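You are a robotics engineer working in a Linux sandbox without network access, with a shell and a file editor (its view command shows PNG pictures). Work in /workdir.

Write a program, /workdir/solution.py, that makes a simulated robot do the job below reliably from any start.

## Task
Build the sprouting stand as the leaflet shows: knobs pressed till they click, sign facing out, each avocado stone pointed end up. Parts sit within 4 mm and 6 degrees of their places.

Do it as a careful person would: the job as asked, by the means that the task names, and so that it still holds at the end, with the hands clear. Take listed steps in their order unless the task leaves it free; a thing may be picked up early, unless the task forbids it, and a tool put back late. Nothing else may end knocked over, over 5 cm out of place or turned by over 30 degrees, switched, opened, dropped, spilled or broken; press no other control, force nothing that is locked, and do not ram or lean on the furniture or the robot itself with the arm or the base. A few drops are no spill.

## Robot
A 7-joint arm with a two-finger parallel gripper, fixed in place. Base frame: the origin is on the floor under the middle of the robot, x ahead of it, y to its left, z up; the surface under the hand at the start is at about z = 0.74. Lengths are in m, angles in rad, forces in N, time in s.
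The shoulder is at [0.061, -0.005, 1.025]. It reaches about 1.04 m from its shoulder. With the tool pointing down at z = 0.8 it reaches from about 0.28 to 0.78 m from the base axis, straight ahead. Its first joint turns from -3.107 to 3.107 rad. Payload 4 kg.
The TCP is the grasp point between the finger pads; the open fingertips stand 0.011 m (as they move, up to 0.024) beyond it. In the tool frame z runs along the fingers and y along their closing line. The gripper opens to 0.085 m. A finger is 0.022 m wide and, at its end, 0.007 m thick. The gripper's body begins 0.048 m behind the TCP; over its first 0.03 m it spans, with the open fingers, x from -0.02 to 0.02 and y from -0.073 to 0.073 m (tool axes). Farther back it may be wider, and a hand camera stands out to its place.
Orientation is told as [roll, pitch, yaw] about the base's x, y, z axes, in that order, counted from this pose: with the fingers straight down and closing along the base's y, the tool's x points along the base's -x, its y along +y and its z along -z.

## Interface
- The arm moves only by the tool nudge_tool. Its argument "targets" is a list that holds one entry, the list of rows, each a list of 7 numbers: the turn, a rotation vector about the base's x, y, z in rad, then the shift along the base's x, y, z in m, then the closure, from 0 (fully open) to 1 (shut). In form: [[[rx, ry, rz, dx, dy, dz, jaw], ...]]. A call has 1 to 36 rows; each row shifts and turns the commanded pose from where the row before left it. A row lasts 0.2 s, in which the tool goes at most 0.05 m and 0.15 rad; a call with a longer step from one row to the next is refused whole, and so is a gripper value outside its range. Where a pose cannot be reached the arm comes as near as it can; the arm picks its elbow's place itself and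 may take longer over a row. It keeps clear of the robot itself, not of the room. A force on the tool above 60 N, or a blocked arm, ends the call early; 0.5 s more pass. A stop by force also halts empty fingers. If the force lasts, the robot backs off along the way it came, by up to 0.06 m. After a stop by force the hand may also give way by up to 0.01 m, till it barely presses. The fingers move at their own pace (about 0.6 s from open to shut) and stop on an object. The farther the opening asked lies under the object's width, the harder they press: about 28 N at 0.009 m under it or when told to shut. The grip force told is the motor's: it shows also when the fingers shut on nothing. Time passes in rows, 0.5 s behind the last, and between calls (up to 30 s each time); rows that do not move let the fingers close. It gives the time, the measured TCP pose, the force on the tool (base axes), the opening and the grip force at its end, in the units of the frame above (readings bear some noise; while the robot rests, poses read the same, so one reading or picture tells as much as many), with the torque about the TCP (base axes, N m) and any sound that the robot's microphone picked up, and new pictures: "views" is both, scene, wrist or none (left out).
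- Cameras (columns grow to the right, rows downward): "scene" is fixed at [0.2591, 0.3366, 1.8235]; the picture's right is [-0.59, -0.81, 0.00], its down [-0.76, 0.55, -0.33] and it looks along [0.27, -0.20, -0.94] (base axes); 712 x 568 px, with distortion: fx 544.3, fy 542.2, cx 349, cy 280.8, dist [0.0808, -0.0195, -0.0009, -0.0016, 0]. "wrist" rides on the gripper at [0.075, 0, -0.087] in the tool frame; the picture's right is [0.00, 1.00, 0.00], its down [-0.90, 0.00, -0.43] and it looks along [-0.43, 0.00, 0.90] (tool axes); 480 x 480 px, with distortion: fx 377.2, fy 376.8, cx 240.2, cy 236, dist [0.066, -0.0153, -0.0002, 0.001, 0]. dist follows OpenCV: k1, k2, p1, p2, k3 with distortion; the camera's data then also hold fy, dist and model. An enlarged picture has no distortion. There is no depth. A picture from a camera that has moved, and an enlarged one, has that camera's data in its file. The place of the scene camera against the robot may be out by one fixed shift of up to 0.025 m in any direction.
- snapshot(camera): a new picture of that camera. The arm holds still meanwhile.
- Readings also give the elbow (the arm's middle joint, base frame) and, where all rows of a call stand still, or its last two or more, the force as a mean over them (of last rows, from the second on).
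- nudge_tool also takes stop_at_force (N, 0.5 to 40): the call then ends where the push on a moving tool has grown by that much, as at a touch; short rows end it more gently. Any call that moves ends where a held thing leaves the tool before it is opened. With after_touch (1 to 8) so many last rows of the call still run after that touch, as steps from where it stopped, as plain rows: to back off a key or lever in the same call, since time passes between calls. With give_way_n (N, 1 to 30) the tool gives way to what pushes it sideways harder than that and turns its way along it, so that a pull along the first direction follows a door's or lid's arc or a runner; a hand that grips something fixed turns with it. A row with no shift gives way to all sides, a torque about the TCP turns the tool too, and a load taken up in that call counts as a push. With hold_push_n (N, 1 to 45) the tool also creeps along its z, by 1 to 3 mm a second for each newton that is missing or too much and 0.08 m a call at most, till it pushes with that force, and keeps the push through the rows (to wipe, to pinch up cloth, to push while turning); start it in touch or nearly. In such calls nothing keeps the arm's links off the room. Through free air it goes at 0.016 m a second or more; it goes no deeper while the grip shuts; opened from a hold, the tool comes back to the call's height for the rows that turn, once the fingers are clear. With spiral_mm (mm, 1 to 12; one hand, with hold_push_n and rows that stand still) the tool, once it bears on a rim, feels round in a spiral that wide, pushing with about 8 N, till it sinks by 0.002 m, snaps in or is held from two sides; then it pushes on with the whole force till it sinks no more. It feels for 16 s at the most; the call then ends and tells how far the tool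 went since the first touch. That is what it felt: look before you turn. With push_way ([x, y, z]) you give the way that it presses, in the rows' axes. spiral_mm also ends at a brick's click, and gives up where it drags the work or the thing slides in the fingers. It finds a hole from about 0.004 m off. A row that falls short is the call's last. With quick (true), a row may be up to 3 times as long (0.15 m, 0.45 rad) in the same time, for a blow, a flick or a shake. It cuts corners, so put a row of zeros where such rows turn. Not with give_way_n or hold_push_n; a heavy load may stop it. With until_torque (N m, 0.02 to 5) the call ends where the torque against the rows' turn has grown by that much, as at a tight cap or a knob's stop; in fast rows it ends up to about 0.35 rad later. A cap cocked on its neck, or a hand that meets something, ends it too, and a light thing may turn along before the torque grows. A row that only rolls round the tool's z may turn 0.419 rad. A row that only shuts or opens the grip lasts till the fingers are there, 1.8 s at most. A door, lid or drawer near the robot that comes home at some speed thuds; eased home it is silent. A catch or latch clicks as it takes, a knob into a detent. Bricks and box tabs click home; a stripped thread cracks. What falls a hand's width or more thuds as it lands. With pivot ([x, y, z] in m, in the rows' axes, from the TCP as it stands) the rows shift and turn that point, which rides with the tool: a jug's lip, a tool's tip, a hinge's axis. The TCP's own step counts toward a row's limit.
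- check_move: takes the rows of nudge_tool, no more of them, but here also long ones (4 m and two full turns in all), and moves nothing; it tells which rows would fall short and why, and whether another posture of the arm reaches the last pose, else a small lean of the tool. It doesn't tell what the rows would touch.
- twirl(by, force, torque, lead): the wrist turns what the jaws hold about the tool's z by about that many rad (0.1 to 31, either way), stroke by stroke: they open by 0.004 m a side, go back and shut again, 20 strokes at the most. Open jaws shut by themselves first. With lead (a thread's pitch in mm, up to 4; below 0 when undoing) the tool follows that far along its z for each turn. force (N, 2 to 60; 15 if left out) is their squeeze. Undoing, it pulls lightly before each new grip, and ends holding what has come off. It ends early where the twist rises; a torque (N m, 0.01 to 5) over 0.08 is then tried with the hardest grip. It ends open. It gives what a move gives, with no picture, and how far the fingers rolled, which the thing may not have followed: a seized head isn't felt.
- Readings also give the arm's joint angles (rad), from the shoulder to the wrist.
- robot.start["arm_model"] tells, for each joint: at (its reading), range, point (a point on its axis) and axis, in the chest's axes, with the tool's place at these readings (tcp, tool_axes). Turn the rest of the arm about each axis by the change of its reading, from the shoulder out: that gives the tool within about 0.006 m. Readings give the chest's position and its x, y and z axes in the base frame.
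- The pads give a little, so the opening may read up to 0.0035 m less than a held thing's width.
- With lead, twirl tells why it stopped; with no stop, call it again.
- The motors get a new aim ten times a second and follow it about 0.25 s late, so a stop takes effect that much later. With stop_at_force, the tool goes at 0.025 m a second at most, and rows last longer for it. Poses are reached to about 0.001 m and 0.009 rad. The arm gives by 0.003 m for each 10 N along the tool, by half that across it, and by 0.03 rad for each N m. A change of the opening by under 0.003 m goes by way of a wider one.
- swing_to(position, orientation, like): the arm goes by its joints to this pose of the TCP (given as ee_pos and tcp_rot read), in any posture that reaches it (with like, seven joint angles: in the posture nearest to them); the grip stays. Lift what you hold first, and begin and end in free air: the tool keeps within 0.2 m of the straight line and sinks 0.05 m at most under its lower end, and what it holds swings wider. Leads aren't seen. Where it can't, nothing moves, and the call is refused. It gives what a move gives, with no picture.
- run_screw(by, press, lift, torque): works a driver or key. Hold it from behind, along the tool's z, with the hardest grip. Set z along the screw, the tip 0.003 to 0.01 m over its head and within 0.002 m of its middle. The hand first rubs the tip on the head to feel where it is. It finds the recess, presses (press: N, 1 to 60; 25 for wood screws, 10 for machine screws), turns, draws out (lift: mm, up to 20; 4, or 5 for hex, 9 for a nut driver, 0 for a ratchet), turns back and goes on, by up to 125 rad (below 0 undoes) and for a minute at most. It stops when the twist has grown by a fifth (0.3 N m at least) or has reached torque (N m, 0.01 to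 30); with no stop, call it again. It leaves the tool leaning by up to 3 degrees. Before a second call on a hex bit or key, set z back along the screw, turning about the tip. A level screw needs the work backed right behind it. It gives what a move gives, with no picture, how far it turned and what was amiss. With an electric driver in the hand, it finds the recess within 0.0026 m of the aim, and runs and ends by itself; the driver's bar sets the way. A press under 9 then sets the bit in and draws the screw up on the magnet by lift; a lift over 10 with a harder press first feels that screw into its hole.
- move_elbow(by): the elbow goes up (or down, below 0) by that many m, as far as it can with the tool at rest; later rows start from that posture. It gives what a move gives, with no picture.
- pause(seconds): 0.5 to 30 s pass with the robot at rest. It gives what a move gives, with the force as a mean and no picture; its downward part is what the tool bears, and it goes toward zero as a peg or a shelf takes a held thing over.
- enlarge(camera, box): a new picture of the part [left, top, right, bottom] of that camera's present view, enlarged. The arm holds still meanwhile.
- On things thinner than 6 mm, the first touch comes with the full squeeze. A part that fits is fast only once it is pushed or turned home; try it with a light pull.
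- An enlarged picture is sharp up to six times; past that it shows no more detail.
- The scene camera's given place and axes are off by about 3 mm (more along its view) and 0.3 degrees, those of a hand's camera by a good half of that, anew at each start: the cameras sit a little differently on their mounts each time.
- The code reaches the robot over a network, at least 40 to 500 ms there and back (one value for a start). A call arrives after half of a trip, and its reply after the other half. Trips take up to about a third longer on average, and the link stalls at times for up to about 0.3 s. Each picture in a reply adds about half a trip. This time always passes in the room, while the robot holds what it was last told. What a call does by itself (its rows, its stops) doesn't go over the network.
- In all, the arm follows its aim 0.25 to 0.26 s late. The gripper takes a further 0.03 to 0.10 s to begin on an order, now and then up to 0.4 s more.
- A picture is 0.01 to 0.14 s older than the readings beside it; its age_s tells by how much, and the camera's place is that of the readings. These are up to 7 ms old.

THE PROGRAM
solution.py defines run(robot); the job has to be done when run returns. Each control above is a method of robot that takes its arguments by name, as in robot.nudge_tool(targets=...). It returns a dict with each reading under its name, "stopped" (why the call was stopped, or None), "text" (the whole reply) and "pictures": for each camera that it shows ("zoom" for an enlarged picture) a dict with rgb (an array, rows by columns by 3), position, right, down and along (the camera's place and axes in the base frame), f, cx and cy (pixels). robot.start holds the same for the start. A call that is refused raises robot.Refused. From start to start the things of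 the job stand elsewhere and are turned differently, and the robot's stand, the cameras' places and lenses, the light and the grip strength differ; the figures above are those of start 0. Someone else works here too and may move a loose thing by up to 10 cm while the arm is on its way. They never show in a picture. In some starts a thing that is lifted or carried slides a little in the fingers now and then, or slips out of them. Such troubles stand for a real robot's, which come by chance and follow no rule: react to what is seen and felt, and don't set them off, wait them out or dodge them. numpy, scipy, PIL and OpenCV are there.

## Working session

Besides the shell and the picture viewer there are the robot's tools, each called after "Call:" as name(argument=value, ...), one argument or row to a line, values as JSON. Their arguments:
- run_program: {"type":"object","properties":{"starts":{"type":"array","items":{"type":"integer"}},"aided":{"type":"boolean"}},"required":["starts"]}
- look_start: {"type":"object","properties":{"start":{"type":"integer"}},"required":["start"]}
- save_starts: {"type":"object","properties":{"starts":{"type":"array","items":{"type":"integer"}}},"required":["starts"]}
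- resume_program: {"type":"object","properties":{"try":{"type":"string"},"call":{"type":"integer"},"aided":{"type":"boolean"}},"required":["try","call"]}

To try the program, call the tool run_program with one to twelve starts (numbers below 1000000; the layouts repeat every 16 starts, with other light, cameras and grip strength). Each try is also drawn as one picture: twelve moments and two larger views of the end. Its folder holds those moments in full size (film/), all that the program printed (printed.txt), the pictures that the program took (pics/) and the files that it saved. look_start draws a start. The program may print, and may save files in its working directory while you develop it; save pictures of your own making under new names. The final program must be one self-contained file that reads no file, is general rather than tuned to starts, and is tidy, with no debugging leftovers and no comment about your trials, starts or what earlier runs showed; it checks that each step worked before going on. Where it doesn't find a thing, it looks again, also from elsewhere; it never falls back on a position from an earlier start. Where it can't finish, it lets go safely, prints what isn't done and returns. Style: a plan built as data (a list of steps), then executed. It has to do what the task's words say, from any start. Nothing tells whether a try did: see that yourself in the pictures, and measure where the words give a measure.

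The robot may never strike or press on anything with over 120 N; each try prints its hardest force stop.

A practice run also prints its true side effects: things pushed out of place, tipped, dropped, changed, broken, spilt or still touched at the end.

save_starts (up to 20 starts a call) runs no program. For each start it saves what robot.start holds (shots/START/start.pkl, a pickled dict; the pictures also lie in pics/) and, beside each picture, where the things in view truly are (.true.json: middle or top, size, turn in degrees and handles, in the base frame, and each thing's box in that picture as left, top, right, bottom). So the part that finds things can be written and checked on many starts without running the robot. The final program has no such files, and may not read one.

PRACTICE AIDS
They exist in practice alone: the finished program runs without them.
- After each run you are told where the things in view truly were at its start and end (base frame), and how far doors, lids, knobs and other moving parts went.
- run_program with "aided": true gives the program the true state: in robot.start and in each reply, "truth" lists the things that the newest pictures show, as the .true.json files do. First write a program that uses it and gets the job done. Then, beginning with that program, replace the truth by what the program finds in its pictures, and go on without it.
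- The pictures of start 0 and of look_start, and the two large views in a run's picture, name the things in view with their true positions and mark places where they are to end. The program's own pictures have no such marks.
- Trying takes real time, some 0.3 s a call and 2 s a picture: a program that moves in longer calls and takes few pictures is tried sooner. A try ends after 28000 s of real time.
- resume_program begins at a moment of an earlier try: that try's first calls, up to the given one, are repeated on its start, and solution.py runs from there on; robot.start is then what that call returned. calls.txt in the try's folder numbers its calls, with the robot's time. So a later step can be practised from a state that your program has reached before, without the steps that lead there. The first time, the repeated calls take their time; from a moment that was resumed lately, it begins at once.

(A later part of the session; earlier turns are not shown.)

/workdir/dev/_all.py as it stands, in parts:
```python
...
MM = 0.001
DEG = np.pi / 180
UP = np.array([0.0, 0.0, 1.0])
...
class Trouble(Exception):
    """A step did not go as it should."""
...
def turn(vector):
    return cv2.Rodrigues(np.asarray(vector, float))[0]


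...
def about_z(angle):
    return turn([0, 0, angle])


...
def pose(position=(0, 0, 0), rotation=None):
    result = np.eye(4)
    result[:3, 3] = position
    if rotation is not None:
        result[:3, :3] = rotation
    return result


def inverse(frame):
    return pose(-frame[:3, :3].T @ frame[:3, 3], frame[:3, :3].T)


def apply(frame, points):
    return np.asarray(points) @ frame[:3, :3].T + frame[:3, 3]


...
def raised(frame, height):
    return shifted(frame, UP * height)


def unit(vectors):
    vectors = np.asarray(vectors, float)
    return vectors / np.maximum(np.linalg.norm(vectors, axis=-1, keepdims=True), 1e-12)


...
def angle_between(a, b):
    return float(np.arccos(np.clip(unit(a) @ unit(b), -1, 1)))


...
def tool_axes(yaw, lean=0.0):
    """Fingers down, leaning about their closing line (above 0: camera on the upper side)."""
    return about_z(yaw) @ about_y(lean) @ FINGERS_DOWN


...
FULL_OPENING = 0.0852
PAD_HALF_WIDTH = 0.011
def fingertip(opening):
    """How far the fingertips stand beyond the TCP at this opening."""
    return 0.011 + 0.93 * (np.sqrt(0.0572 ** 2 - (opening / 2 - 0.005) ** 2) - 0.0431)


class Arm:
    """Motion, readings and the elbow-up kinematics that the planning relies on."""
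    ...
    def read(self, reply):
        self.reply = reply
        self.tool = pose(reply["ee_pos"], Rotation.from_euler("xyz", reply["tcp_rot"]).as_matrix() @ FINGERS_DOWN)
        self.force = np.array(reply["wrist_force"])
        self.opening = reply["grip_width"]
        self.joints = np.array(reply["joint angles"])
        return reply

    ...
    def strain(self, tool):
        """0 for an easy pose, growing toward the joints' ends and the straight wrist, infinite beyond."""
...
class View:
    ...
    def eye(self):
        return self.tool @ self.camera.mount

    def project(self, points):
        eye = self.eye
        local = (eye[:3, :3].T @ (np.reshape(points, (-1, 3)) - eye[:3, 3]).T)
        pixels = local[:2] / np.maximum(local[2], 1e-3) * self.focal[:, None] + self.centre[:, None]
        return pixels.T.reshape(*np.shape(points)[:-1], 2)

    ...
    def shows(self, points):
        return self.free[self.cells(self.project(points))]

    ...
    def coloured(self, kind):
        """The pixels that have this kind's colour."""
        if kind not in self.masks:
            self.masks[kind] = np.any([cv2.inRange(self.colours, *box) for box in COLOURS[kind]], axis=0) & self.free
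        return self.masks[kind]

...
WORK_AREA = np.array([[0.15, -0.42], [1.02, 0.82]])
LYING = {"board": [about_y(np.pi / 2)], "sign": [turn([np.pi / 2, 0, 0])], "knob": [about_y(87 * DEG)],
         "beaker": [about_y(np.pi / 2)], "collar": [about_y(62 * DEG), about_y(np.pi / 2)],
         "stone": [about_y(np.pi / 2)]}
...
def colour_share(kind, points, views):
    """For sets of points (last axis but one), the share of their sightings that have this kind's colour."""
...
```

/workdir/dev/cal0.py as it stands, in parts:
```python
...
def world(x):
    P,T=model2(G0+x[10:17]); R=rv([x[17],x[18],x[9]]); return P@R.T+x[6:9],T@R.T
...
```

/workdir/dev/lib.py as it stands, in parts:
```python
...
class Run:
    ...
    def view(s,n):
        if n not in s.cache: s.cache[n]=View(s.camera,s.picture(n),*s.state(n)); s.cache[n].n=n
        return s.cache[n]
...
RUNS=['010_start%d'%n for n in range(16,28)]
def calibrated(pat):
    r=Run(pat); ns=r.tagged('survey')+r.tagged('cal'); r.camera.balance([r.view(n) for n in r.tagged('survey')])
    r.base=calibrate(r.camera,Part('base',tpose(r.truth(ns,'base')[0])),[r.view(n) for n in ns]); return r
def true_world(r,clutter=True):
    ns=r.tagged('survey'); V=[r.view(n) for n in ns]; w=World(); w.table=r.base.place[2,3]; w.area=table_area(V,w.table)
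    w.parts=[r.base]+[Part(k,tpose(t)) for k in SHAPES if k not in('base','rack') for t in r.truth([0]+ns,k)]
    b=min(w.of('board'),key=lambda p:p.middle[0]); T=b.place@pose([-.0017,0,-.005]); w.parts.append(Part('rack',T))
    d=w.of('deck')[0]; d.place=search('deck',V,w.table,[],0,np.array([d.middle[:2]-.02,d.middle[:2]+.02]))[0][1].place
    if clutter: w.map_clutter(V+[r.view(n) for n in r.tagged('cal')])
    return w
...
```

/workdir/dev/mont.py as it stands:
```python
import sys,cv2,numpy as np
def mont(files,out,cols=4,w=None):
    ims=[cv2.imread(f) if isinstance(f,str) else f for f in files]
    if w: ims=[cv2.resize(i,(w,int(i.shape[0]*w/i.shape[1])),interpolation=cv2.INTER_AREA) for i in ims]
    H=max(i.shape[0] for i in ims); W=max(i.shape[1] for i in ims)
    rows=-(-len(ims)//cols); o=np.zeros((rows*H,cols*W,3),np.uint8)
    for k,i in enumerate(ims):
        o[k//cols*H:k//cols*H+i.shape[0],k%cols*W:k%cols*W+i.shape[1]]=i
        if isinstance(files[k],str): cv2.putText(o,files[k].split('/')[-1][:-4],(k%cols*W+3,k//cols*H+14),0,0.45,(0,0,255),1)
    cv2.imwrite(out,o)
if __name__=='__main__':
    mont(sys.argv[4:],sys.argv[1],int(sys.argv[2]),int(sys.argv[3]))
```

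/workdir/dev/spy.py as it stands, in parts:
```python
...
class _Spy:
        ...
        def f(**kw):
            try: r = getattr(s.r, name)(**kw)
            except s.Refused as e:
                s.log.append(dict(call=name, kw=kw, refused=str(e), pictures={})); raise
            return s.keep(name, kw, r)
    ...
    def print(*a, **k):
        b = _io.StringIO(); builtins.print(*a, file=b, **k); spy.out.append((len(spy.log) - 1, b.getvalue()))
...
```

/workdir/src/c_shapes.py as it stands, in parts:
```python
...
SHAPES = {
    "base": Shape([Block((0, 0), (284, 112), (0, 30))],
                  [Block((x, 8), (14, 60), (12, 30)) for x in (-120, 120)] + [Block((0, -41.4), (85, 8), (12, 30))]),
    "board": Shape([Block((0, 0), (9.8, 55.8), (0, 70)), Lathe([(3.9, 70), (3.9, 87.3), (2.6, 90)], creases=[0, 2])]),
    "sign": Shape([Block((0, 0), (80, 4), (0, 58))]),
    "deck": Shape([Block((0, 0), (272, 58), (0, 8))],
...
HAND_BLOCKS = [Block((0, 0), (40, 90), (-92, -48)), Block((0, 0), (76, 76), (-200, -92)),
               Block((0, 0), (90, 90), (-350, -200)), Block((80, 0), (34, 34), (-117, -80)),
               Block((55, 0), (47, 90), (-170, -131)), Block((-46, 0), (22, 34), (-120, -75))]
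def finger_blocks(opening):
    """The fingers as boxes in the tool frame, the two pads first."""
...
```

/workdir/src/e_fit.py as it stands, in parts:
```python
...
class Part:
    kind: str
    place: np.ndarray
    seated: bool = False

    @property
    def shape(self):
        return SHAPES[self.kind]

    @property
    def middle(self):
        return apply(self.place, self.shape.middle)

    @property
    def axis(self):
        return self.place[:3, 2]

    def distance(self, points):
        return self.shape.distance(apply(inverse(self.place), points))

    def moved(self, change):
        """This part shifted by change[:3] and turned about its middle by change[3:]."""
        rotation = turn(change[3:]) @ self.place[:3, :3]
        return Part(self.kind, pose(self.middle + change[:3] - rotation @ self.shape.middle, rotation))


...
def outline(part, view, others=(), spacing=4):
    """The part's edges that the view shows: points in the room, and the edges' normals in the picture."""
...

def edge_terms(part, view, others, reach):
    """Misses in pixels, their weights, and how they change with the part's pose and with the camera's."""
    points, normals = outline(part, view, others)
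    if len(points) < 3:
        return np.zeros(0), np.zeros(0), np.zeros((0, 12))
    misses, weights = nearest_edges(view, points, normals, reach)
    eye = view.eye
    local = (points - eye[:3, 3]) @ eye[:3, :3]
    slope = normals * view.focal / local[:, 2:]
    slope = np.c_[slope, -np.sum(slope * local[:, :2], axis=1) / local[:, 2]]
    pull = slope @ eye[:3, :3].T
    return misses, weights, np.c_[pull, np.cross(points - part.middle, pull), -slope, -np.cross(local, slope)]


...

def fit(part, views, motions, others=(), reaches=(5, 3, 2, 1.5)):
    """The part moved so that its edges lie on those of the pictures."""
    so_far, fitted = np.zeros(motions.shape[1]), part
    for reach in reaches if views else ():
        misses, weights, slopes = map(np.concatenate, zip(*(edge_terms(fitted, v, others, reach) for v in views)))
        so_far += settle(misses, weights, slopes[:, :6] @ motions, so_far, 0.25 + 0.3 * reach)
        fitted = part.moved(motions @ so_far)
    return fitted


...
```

View /workdir/pics/m1.png

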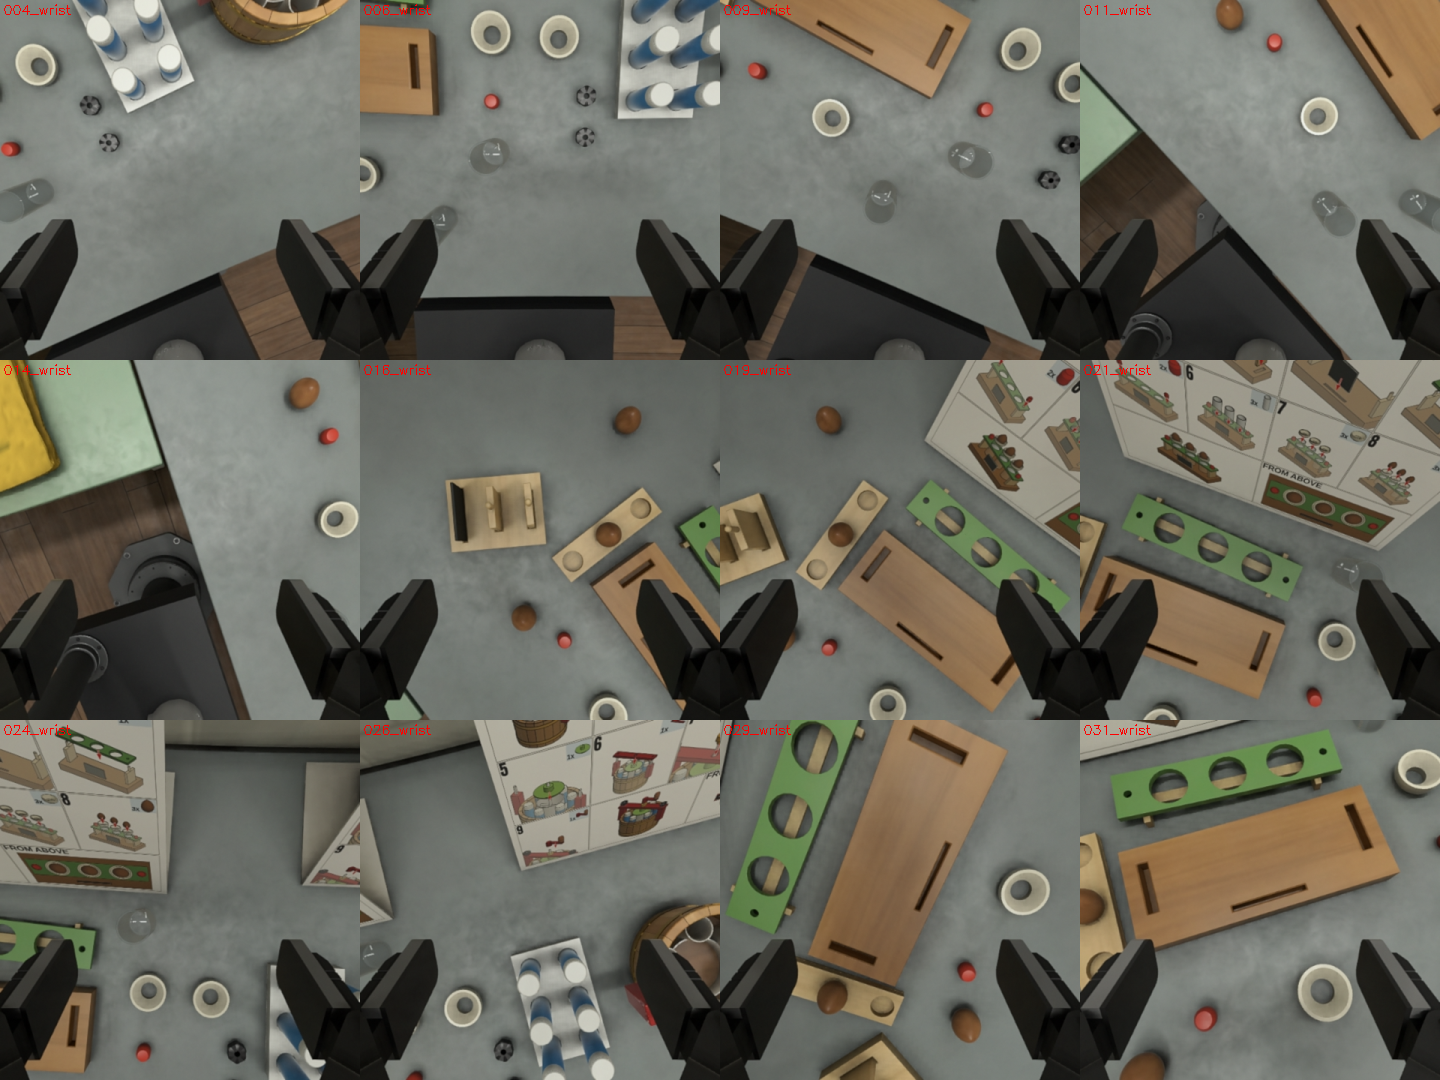

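```bash
cd /workdir; python - <<'E'
import re
def sub(path, old, new, count=1):
    s=open(path).read(); assert old in s,(path,old); open(path,'w').write(s.replace(old,new,count))
# ---- group fit
sub('src/e_fit.py','''    seated: bool = False
''','''    step: "Step" = None
''')
sub('src/e_fit.py','''def edge_terms(part, view, others, reach):
    """Misses in pixels, their weights, and how they change with the part's pose and with the camera's."""
    points, normals = outline(part, view, others)
''','''def edge_terms(group, view, others, reach):
    """Misses in pixels, their weights, and how they change with the group's pose and with the camera's."""
    points, normals = map(np.concatenate, zip(*(outline(part, view, [p for p in (*group, *others) if p is not part])
                                                for part in group)))
''')
sub('src/e_fit.py','np.cross(points - part.middle, pull)','np.cross(points - group[0].middle, pull)')
sub('src/e_fit.py','''def fit(part, views, motions, others=(), reaches=(5, 3, 2, 1.5)):
    """The part moved so that its edges lie on those of the pictures."""
    so_far, fitted = np.zeros(motions.shape[1]), part
    for reach in reaches if views else ():
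        misses, weights, slopes = map(np.concatenate, zip(*(edge_terms(fitted, v, others, reach) for v in views)))
''','''def carried(riders, before, after):
    """The parts that ride on one that goes from before to after."""
    return [Part(rider.kind, after.place @ inverse(before.place) @ rider.place) for rider in riders]


def fit(part, views, motions, others=(), reaches=(5, 3, 2, 1.5), riders=()):
    """The part moved so that its edges, and those of the parts that ride on it, lie on those of the pictures."""
    so_far, fitted = np.zeros(motions.shape[1]), part
    for reach in reaches if views else ():
        group = [fitted, *carried(riders, part, fitted)]
        misses, weights, slopes = map(np.concatenate, zip(*(edge_terms(group, v, others, reach) for v in views)))
''')
sub('src/e_fit.py','zip(*(edge_terms(fitted, v, others, reach) for v in views))','zip(*(edge_terms([fitted], v, others, reach) for v in views))')
E
cat > src/g_world.py <<'E'


# ---------------------------------------------------------------- the room

CELL = 5 * MM
FIXTURE_HEIGHT = 14 * MM


def surface(blocks, spacing):
    """Points on the faces of these boxes."""
    points = []
    for block in blocks:
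        axes = [np.linspace(-1, 1, 2 + int(2 * half / spacing)) for half in block.half]
        grid = np.stack(np.meshgrid(*axes), axis=-1).reshape(-1, 3)
        points.append(block.middle + block.half * grid[np.abs(grid).max(axis=1) == 1])
    return np.vstack(points)


@lru_cache(None)
def hand_points(opening):
    fingers = finger_blocks(opening)
    return np.vstack([surface(fingers[:4], 6 * MM), surface(fingers[4:], 13 * MM), surface(HAND_BLOCKS, 20 * MM)])


def disc(radius):
    size = 2 * int(round(radius / CELL)) + 1
    return cv2.getStructuringElement(cv2.MORPH_ELLIPSE, (size, size))


def filled(canvas, corners, value):
    """The canvas with the convex hull of these (column, row) corners painted on it."""
    return cv2.fillConvexPoly(canvas, cv2.convexHull(np.int32(np.round(np.clip(corners, -1e4, 1e4)))), float(value))


class World:
    """The parts that are known, and a height map of all else that stands on the table."""

    def __init__(self):
        self.table, self.area, self.parts = 0.74, WORK_AREA, []
        self.grid = np.stack(np.meshgrid(*(np.arange(*ends, CELL) for ends in WORK_AREA.T), indexing="ij"), axis=-1)
        self.clutter = np.zeros(self.grid.shape[:2], np.float32)
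        self.bare = self.gaps = None

    def of(self, kind):
        return [part for part in self.parts if part.kind == kind]

    def but(self, *parts):
        return [part for part in self.parts if part not in parts]

    @property
    def base(self):
        return self.of("base")[0]

    @property
    def seated(self):
        return [part for part in self.parts if part.step]

    def cells(self, points):
        indices = np.clip((points[..., :2] - WORK_AREA[0]) / CELL + 0.5, 0, np.array(self.clutter.shape) - 1)
        return indices[..., 0].astype(int), indices[..., 1].astype(int)

    def at_height(self, height):
        return np.dstack([self.grid, np.full(self.clutter.shape, self.table + height)])

    def heights(self, parts):
        heights = np.zeros_like(self.clutter)
        for part in sorted(parts, key=lambda part: part.top):
            filled(heights, (part.hull[:, 1::-1] - WORK_AREA[0, ::-1]) / CELL, part.top - self.table)
        return heights

    def see_through(self, view, kinds):
        """The pixels that show the bare table, or a known part of these kinds."""
        mask = view.coloured("table").copy()
        for part in self.parts:
            if part.kind in kinds and view.shows(part.middle):
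                mask |= view.coloured(part.kind) & (filled(np.zeros(mask.shape), view.project(part.hull), 1) > 0)
        return cv2.erode(mask.astype(np.uint8), np.ones((5, 5))) > 0

    def map_clutter(self, views):
        """Carves away all room that the pictures look through; the rest is parts or clutter."""
        low, high = ([self.see_through(view, kinds) for view in views] for kinds in ((), ("base", "deck", "rack")))
        standing = self.grid[..., 0] > self.area[0, 0] + 0.015
        heights = np.zeros_like(self.clutter)
        for height in np.arange(CELL, 0.3, CELL):
            points, masks = self.at_height(height - CELL / 2)[standing], low if height < 0.03 else high
            standing[standing] = ~np.any([m[v.cells(v.project(points))] for m, v in zip(masks, views)], axis=0)
            heights[standing] = height
        self.bare = (heights == 0) & (self.grid[..., 0] > self.area[0, 0] + 0.015)
        tan = cv2.dilate(np.uint8(colour_share("rack", self.at_height(0.012)[:, :, None], views) > 0.45), disc(0.01))
        tan = ndimage.binary_closing(tan, disc(0.02)) & (cv2.dilate(heights, disc(0.02)) < 0.2)
        heights[tan] = np.minimum(heights[tan], FIXTURE_HEIGHT)
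        explained = cv2.dilate(self.heights(self.parts), disc(0.01)) > 0
        heights[explained] = 0
        labels, count = ndimage.label(heights > 0)
        apart = ndimage.distance_transform_edt(~explained) * CELL
        slivers = np.r_[False, ndimage.maximum(apart, labels, np.arange(1, count + 1)) < 0.012][labels]
        self.clutter = heights * ~slivers
        room = np.arange(CELL / 2, 0.36, CELL) > self.clutter[..., None]
        self.gaps = (ndimage.distance_transform_edt(room) - ndimage.distance_transform_edt(~room) + ~room - 0.5) * CELL

    def skyline(self, margin, *ignored):
        """The height that keeps this margin over all that stands on the table."""
        return self.table + margin + cv2.dilate(np.maximum(self.clutter, self.heights(self.but(*ignored))), disc(margin))

    def headroom(self, tool, points, skyline):
        """How far these points, which ride with the tool, stay over the skyline."""
        points = apply(tool, points)
        return (points[:, 2] - skyline[self.cells(points)]).min()

    def floor(self, part, *ignored):
        """The lowest height that fingertips may reach round the part."""
        angles = np.arange(16) * np.pi / 8
        ring = (min(part.shape.size[:2].max(), 0.06) / 2 + 0.005) * np.c_[np.cos(angles), np.sin(angles), 0 * angles]
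        levels = np.arange(self.table, part.top, MM / 2)
        points = (part.middle + ring)[:, None] * [1, 1, 0] + levels[:, None] * UP
        taken = np.any([other.distance(points) < 0 for other in self.but(part, *ignored)], axis=0)
        return max(self.table + 0.8 * MM, np.median((taken * levels).max(axis=1)) + 2 * MM)

    def crowding(self, points, way_out, ignored):
        """The cost of having these points of the hand there and of getting them there; infinite if they hit."""
        voxels = (points - [*WORK_AREA[0], self.table + CELL / 2]) / CELL
        gap = ndimage.map_coordinates(self.gaps, voxels.T, order=1, mode="nearest").min()
        cost = 1.5 * max(0.0, 1 - gap / 0.018) ** 2
        for part in self.but(ignored):
            near = points[(np.linalg.norm(points[:, :2] - part.middle[:2], axis=1) < part.shape.radius + 0.012)
                          & (points[:, 2] < part.top + 0.012)]
            if len(near):
                aside = part.distance(near + np.array([0, 0.008, 0.02, 0.04])[:, None, None] * way_out).min()
                cost += np.inf if aside < 0 else max(0.0, 1 - aside / 0.008) ** 2
        return cost

    def free_spots(self, near, ignored):
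        """A few places on the table with room to set a part down."""
        room = ndimage.distance_transform_edt(self.bare & (self.heights(self.but(ignored)) == 0)) * CELL
        merit = (np.minimum(room, 0.09) - 0.06 * np.linalg.norm(self.grid - near[:2], axis=-1)
                 - 0.5 * np.maximum(np.abs(np.linalg.norm(self.grid, axis=-1) - 0.56) - 0.07, 0)
                 - (room < min(ignored.shape.radius + 0.01, 0.07)))
        spots = []
        for _ in range(3):
            spots.append(np.r_[self.grid[np.unravel_index(merit.argmax(), merit.shape)], self.table])
            merit[np.linalg.norm(self.grid - spots[-1][:2], axis=-1) < 0.1] -= 0.5
        return spots
E
python - <<'E'
def sub(path, old, new, count=1):
    s=open(path).read(); assert old in s,(path,old); open(path,'w').write(s.replace(old,new,count))
sub('/workdir/src/e_fit.py','''    @property
    def axis(self):
''','''    @property
    def hull(self):
        return apply(self.place, self.shape.hull)

    @property
    def top(self):
        return self.hull[:, 2].max()

    @property
    def axis(self):
''')
E
cat > src/h_grasp.py <<'E'


# ---------------------------------------------------------------- choosing grasps

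@dataclass(frozen=True)
class Grip:
    """Pads this far apart, on the part's middle line between two heights (all in mm), closing along its turned y."""
    width: float
    heights: tuple
    turn: float = 0.0
    cost: float = 0.0

    @property
    def centre(self):
        return UP * np.mean(self.heights) * MM

    def opening(self, spare):
        return min((self.width + spare) * MM, FULL_OPENING)


GRIPS = {
    "board": [Grip(55.8, (50, 68)), Grip(9.8, (50, 68), 90, cost=0.5)],
    "sign": [Grip(80, (40, 56), turn) for turn in (90, 270)] + [Grip(4, (40, 56), turn, cost=0.7) for turn in (0, 180)],
    "deck": [Grip(58, (2, 6))],
    "knob": [Grip(22, (8, 15))],
    "beaker": [Grip(44, (72, 88))],
    "collar": [Grip(54, (10, 20))],
    "stone": [Grip(38, (17, 22))],
}
SPARE_BEFORE, SPARE_AFTER, SQUEEZE = 16, 8, -12
LEANS = np.array([0, *(side * angle for angle in (5, 10, 15, 20, *range(26, 100, 6)) for side in (-1, 1))]) * DEG
HAND_CORNERS = np.vstack([block.corners() for block in HAND_BLOCKS])
WORST_COST = 12.0


@dataclass
class Move:
    """A part, to be held with the tool at hold (in the part's frame) and taken from start to goal."""
    cost: float = WORST_COST
    part: Part = None
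    grip: Grip = None
    hold: np.ndarray = None
    start: np.ndarray = None
    goal: np.ndarray = None


def alike(kind, place):
    """All places that look the same as this one."""
    count = 24 if SHAPES[kind].round else 1 if kind == "sign" else 2
    return [place @ pose(rotation=about_z(2 * np.pi * n / count)) for n in range(count)]


def way_out(tool):
    """Up, as nearly as the pads allow."""
    return unit(UP - tool[2, 1] * tool[:3, 1])


@lru_cache(None)
def best_hold(kind, grip, lean, *floors):
    """The hold that covers the grip best with the fingertips over the floors, and its cost.

    A floor is its normal in the tool's axes and how far the grip's centre is above it.
    """
    axes = tool_axes(grip.turn * DEG, lean)
    tips = np.mgrid[-16:17:2, 0:1, -10:24:0.5].reshape(3, -1).T * MM
    corners = tips[:, None] + np.array(list(product((-11, 11), (-grip.width / 2 - 7, grip.width / 2 + 7), [0]))) * MM
    line = np.outer(np.linspace(*grip.heights, 7) * MM - grip.centre[2], axes[2])
    depth = np.minimum(tips[:, 2:] - line[:, 2], PAD_HALF_WIDTH - np.abs(tips[:, :1] - line[:, 0]))
    cover = np.sqrt(np.clip(depth / (6 * MM), 0, 1)).mean(axis=1)
    costs = 2 * (1 - cover) + 10 * np.abs(tips[:, 0]) + 3 * np.abs(tips[:, 2])
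    costs[(depth.max(axis=1) < 0.5 * MM) | np.any([(corners @ f[:3]).min(axis=1) + f[3] < 0 for f in floors], axis=0)] = np.inf
    hold = pose(grip.centre + axes @ (tips[costs.argmin()] - UP * fingertip(grip.opening(-1))), axes)
    palm = apply(hold, surface(HAND_BLOCKS, 10 * MM))
    return (costs.min() + grip.cost if SHAPES[kind].distance(palm).min() > 4 * MM else np.inf), hold


class Planner:
    """Finds how to take a part to its seat: in one move, or by way of a rest on the table."""

    def __init__(self, arm, world):
        self.arm, self.world = arm, world

    def awkwardness(self, tool):
        lean, roll = np.arccos(np.clip(-tool[2, 2], -1, 1)), np.arcsin(min(abs(tool[2, 1]), 1))
        if lean > 70 * DEG or roll > 40 * DEG:
            return np.inf
        over_table = apply(tool, HAND_CORNERS)[:, 2].min() - self.world.table
        return (np.inf if over_table < 0.005 else 1.2 * lean ** 2 + 0.4 * lean + 6 * roll ** 2
                + max(0.0, 1 - over_table / 0.025) ** 2 + self.arm.strain(tool) + self.arm.strain(raised(tool, 0.08)))

    def crowding(self, tool, opening, part):
        return self.world.crowding(apply(tool, hand_points(opening)), way_out(tool), part)

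    def stations(self, kind, place, floor, grip, lean):
        """The places like this one at which the arm can take the grip, as (cost, place, floor for best_hold)."""
        axes = tool_axes(grip.turn * DEG, lean)
        rough, found = pose(grip.centre - axes[:, 2] * 0.008, axes), []
        for turned in alike(kind, place):
            tool = turned @ rough
            cost = self.awkwardness(tool)
            if cost < WORST_COST:
                height = apply(turned, grip.centre)[2] - floor
                found.append((cost, turned, (*np.round(tool[2, :3], 3).tolist(), round(height, 4))))
        return found

    def carry(self, part, start, goal, bound=WORST_COST):
        """The cheapest single move of the part from start to goal."""
        kind, options, crowdings, best = part.kind, [], {}, Move(bound)
        floors = [self.world.floor(Part(kind, place), part) for place in (start, goal)]
        for grip, lean in product(GRIPS[kind], LEANS):
            picks = self.stations(kind, start, floors[0], grip, lean)
            for pick, put in product(picks, self.stations(kind, goal, floors[1], grip, lean) if picks else ()):
                if pick[0] + put[0] < bound:
                    cost, hold = best_hold(kind, grip, lean, pick[2], put[2])
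                    options.append(Move(cost + pick[0] + put[0], part, grip, hold, pick[1], put[1]))
        for move in sorted(options, key=lambda option: option.cost):
            if move.cost >= best.cost:
                break
            for place, spare in ((move.start, SPARE_BEFORE), (move.goal, SPARE_AFTER)):
                key = id(place), move.hold.tobytes()
                if key not in crowdings and move.cost < best.cost:
                    crowdings[key] = self.crowding(place @ move.hold, move.grip.opening(spare), part)
                move.cost += crowdings.get(key, 0)
            best = min(best, move, key=lambda option: option.cost)
        return best

    def rests(self, part):
        """Places in which the part would stay put on the table."""
        shape = part.shape
        flat = {"sign": [turn([side * np.pi / 2, 0, 0]) for side in (-1, 1)], "deck": [np.eye(3)]}.get(
            part.kind, [np.eye(3), LYING.get(part.kind, [None])[-1]])
        for spot, rotation in product(self.world.free_spots(part.middle, part), flat):
            count = 1 if shape.round and rotation[2, 2] == 1 else 4 if rotation[2, 2] == 1 else 6
            for yaw in np.arange(count) * (np.pi if rotation[2, 2] == 1 else 2 * np.pi) / count:
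                place = pose(spot - about_z(yaw) @ rotation @ shape.middle, about_z(yaw) @ rotation)
                yield raised(place, self.world.table - apply(place, shape.hull)[:, 2].min())

    def to_seat(self, parts, seat):
        """The first move toward having one of the parts in the seat, and whether it ends there."""
        best = Move()
        for part in parts:
            best = min(best, self.carry(part, part.place, seat, best.cost), key=lambda move: move.cost)
        direct, total = best, best.cost
        for part in parts if direct.cost > 3 else ():
            for rest in sorted(self.rests(part), key=lambda place: -round(place[2, 2], 1)):
                first = self.carry(part, part.place, rest, total - 1)
                if first.part:
                    righted = angle_between(part.axis, UP) - angle_between(rest[:3, 2], UP) > 45 * DEG
                    second = self.carry(part, rest, seat, total - 1 - first.cost)
                    cost = first.cost + 1 + (second.cost if second.part else 5 if righted else np.inf)
                    if cost < total:
                        best, total = first, cost
        if best.part is None:
            raise Trouble("found no way to take hold of it")
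        return best, best is direct
E
cat > dev/t11.py <<'E'
from lib import *
from multiprocessing import Pool
class FakeRobot:
    def __init__(s,start): s.start=start
SEATS=[('board',(.12,.008,.012)),('board',(-.12,.008,.012)),('sign',(0,-.0414,.012)),('deck',(0,.008,.082)),('knob',(.12,.008,.09)),('knob',(-.12,.008,.09))]+[(k,(x,.008,z)) for k,z in(('beaker',.03),('collar',.114),('stone',.118)) for x in(0,.072,-.072)]
def job(p):
    cv2.setNumThreads(1)
    r=calibrated(p); w=true_world(r); a=Arm(FakeRobot(r.log[0])); P=Planner(a,w); o=p[-2:]+' '; t0=time.time()
    for k,s in SEATS:
        seat=w.base.place@pose(s)
        for _ in range(3):
            try: m,d=P.to_seat([q for q in w.of(k) if not q.step],seat)
            except Trouble: o+=f' {k[:3]}:NONE'; break
            lean=np.arctan2(-m.hold[2,0],-m.hold[2,2])/DEG
            tip=apply(m.hold,[0,0,fingertip(m.grip.opening(-1))])
            o+=f" {k[:3]}{'' if d else '*'}:{m.cost:.1f}/{lean:.0f}"+(f"w{m.grip.width:.0f}" if k in('board','sign') else '')
            m.part.place=m.goal
            if d: m.part.step=1; break
    return o+' %.0fs'%(time.time()-t0)
with Pool(2) as P:
    for o in P.imap(job,RUNS): print(o)
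E
cd dev; export OMP_NUM_THREADS=1 OPENBLAS_NUM_THREADS=1; time python t11.py
```

```text
16  boa:0.4/-10w56 boa:0.8/20w56 sig:0.2/-0w80 dec:1.8/-0 kno:0.5/-0 kno:1.0/15 bea:0.0/-0 bea:0.0/-0 bea:0.2/5 col:0.0/-0 col:0.1/-0 col:0.2/-5 sto:1.6/-0 sto:2.3/-0 sto:2.3/-10 18s
17  boa:0.7/10w56 boa:0.6/-0w10 sig:0.0/-0w80 dec:0.6/-0 kno:0.5/-0 kno:0.7/5 bea:0.0/-0 bea:0.0/-0 bea:0.1/-0 col:0.0/-0 col:0.1/-5 col:1.2/-26 sto:1.5/-0 sto:2.3/-15 sto:3.2/-0 27s
18  boa:1.5/-10w10 boa:0.8/-10w10 sig:1.0/-10w4 dec:0.8/-5 kno:0.5/-0 kno:0.5/-0 bea:0.0/-0 bea:0.2/-0 bea:0.9/20 col:0.0/-0 col:0.0/-0 col:0.1/-0 sto:1.6/-0 sto:1.8/-0 sto:3.0/-32 24s
19  boa:0.4/10w56 boa:0.7/20w56 sig:0.0/-0w80 dec:2.9/10 kno:0.6/5 kno:1.0/15 bea:0.0/-0 bea:0.2/-5 bea:0.7/-15 col:0.0/-0 col:0.3/5 col:0.4/10 sto:1.6/-0 sto:1.9/-5 sto:2.7/-26 15s
20  boa:0.3/-10w56 boa:0.6/-15w56 sig:0.1/-0w80 dec:3.7/-0 kno:0.5/-0 kno:1.0/15 bea:0.0/-0 bea:0.0/-0 bea:0.4/10 col:0.0/-0 col:0.0/-0 col:1.3/-32 sto:1.6/-0 sto:1.7/-5 sto:2.6/-0 20s
21  boa:1.0/26w56 boa:0.9/-15w10 sig:0.6/15w80 dec:3.7/-0 kno:0.6/-0 kno:0.7/5 bea:0.0/-0 bea:0.0/-0 bea:0.1/-0 col:0.0/-0 col:0.0/-0 col:0.0/-0 sto:1.7/-0 sto:1.9/-0 sto:2.4/-20 16s
22  boa:0.2/5w56 boa:0.1/-5w56 sig:0.1/-0w80 dec:1.3/-0 kno:0.5/-0 kno:0.6/-0 bea:0.0/-0 bea:0.3/10 bea:0.6/15 col:0.0/-0 col:0.0/-0 col:0.2/5 sto:1.6/-0 sto:1.7/-0 sto:2.1/-10 21s
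23  boa:0.4/-15w56 boa:0.8/20w56 sig:0.2/-5w80 dec:5.4/15 kno:0.7/-0 kno:0.7/5 bea:0.0/-0 bea:0.0/-0 bea:0.8/-20 col:0.0/-0 col:0.0/-0 col:0.1/5 sto:1.6/-0 sto:1.7/-0 sto:3.0/-32 18s
24  boa:0.4/-15w56 boa:0.9/-26w56 sig:0.1/-5w80 dec:6.3/15 kno:0.5/-0 kno:1.1/-0 bea:0.0/-0 bea:0.0/-0 bea:0.0/-0 col:0.1/-0 col:0.1/5 col:0.1/5 sto:1.4/-0 sto:1.7/-0 sto:2.7/-26 17s
25  boa:0.3/-10w56 boa:0.9/20w56 sig:0.1/-0w80 dec:1.8/-0 kno:0.5/-0 kno:2.0/5 bea:0.1/-0 bea:0.2/5 bea:0.3/5 col:0.0/-0 col:0.1/-0 col:1.2/-26 sto:1.5/-0 sto:1.7/-0 sto:2.4/-20 14s
26  boa:0.3/10w56 boa:0.5/15w56 sig:0.0/-0w80 dec:0.1/-0 kno:0.5/-0 kno:0.7/5 bea:0.0/-0 bea:0.0/-0 bea:0.4/10 col:0.0/-0 col:0.1/5 col:0.8/-20 sto:1.6/-0 sto:1.8/-0 sto:2.7/-26 18s
27  boa:0.2/-5w56 boa:0.6/-15w56 sig:0.1/-0w80 dec:1.4/-0 kno:0.6/5 kno:0.7/5 bea:0.0/-0 bea:0.0/-0 bea:1.1/-26 col:0.0/-0 col:0.1/-0 col:0.1/-0 sto:1.6/-0 sto:2.7/-26 sto:4.6/-0 29s
real	2m41.523s
user	4m52.832s
sys	0m15.587s
```

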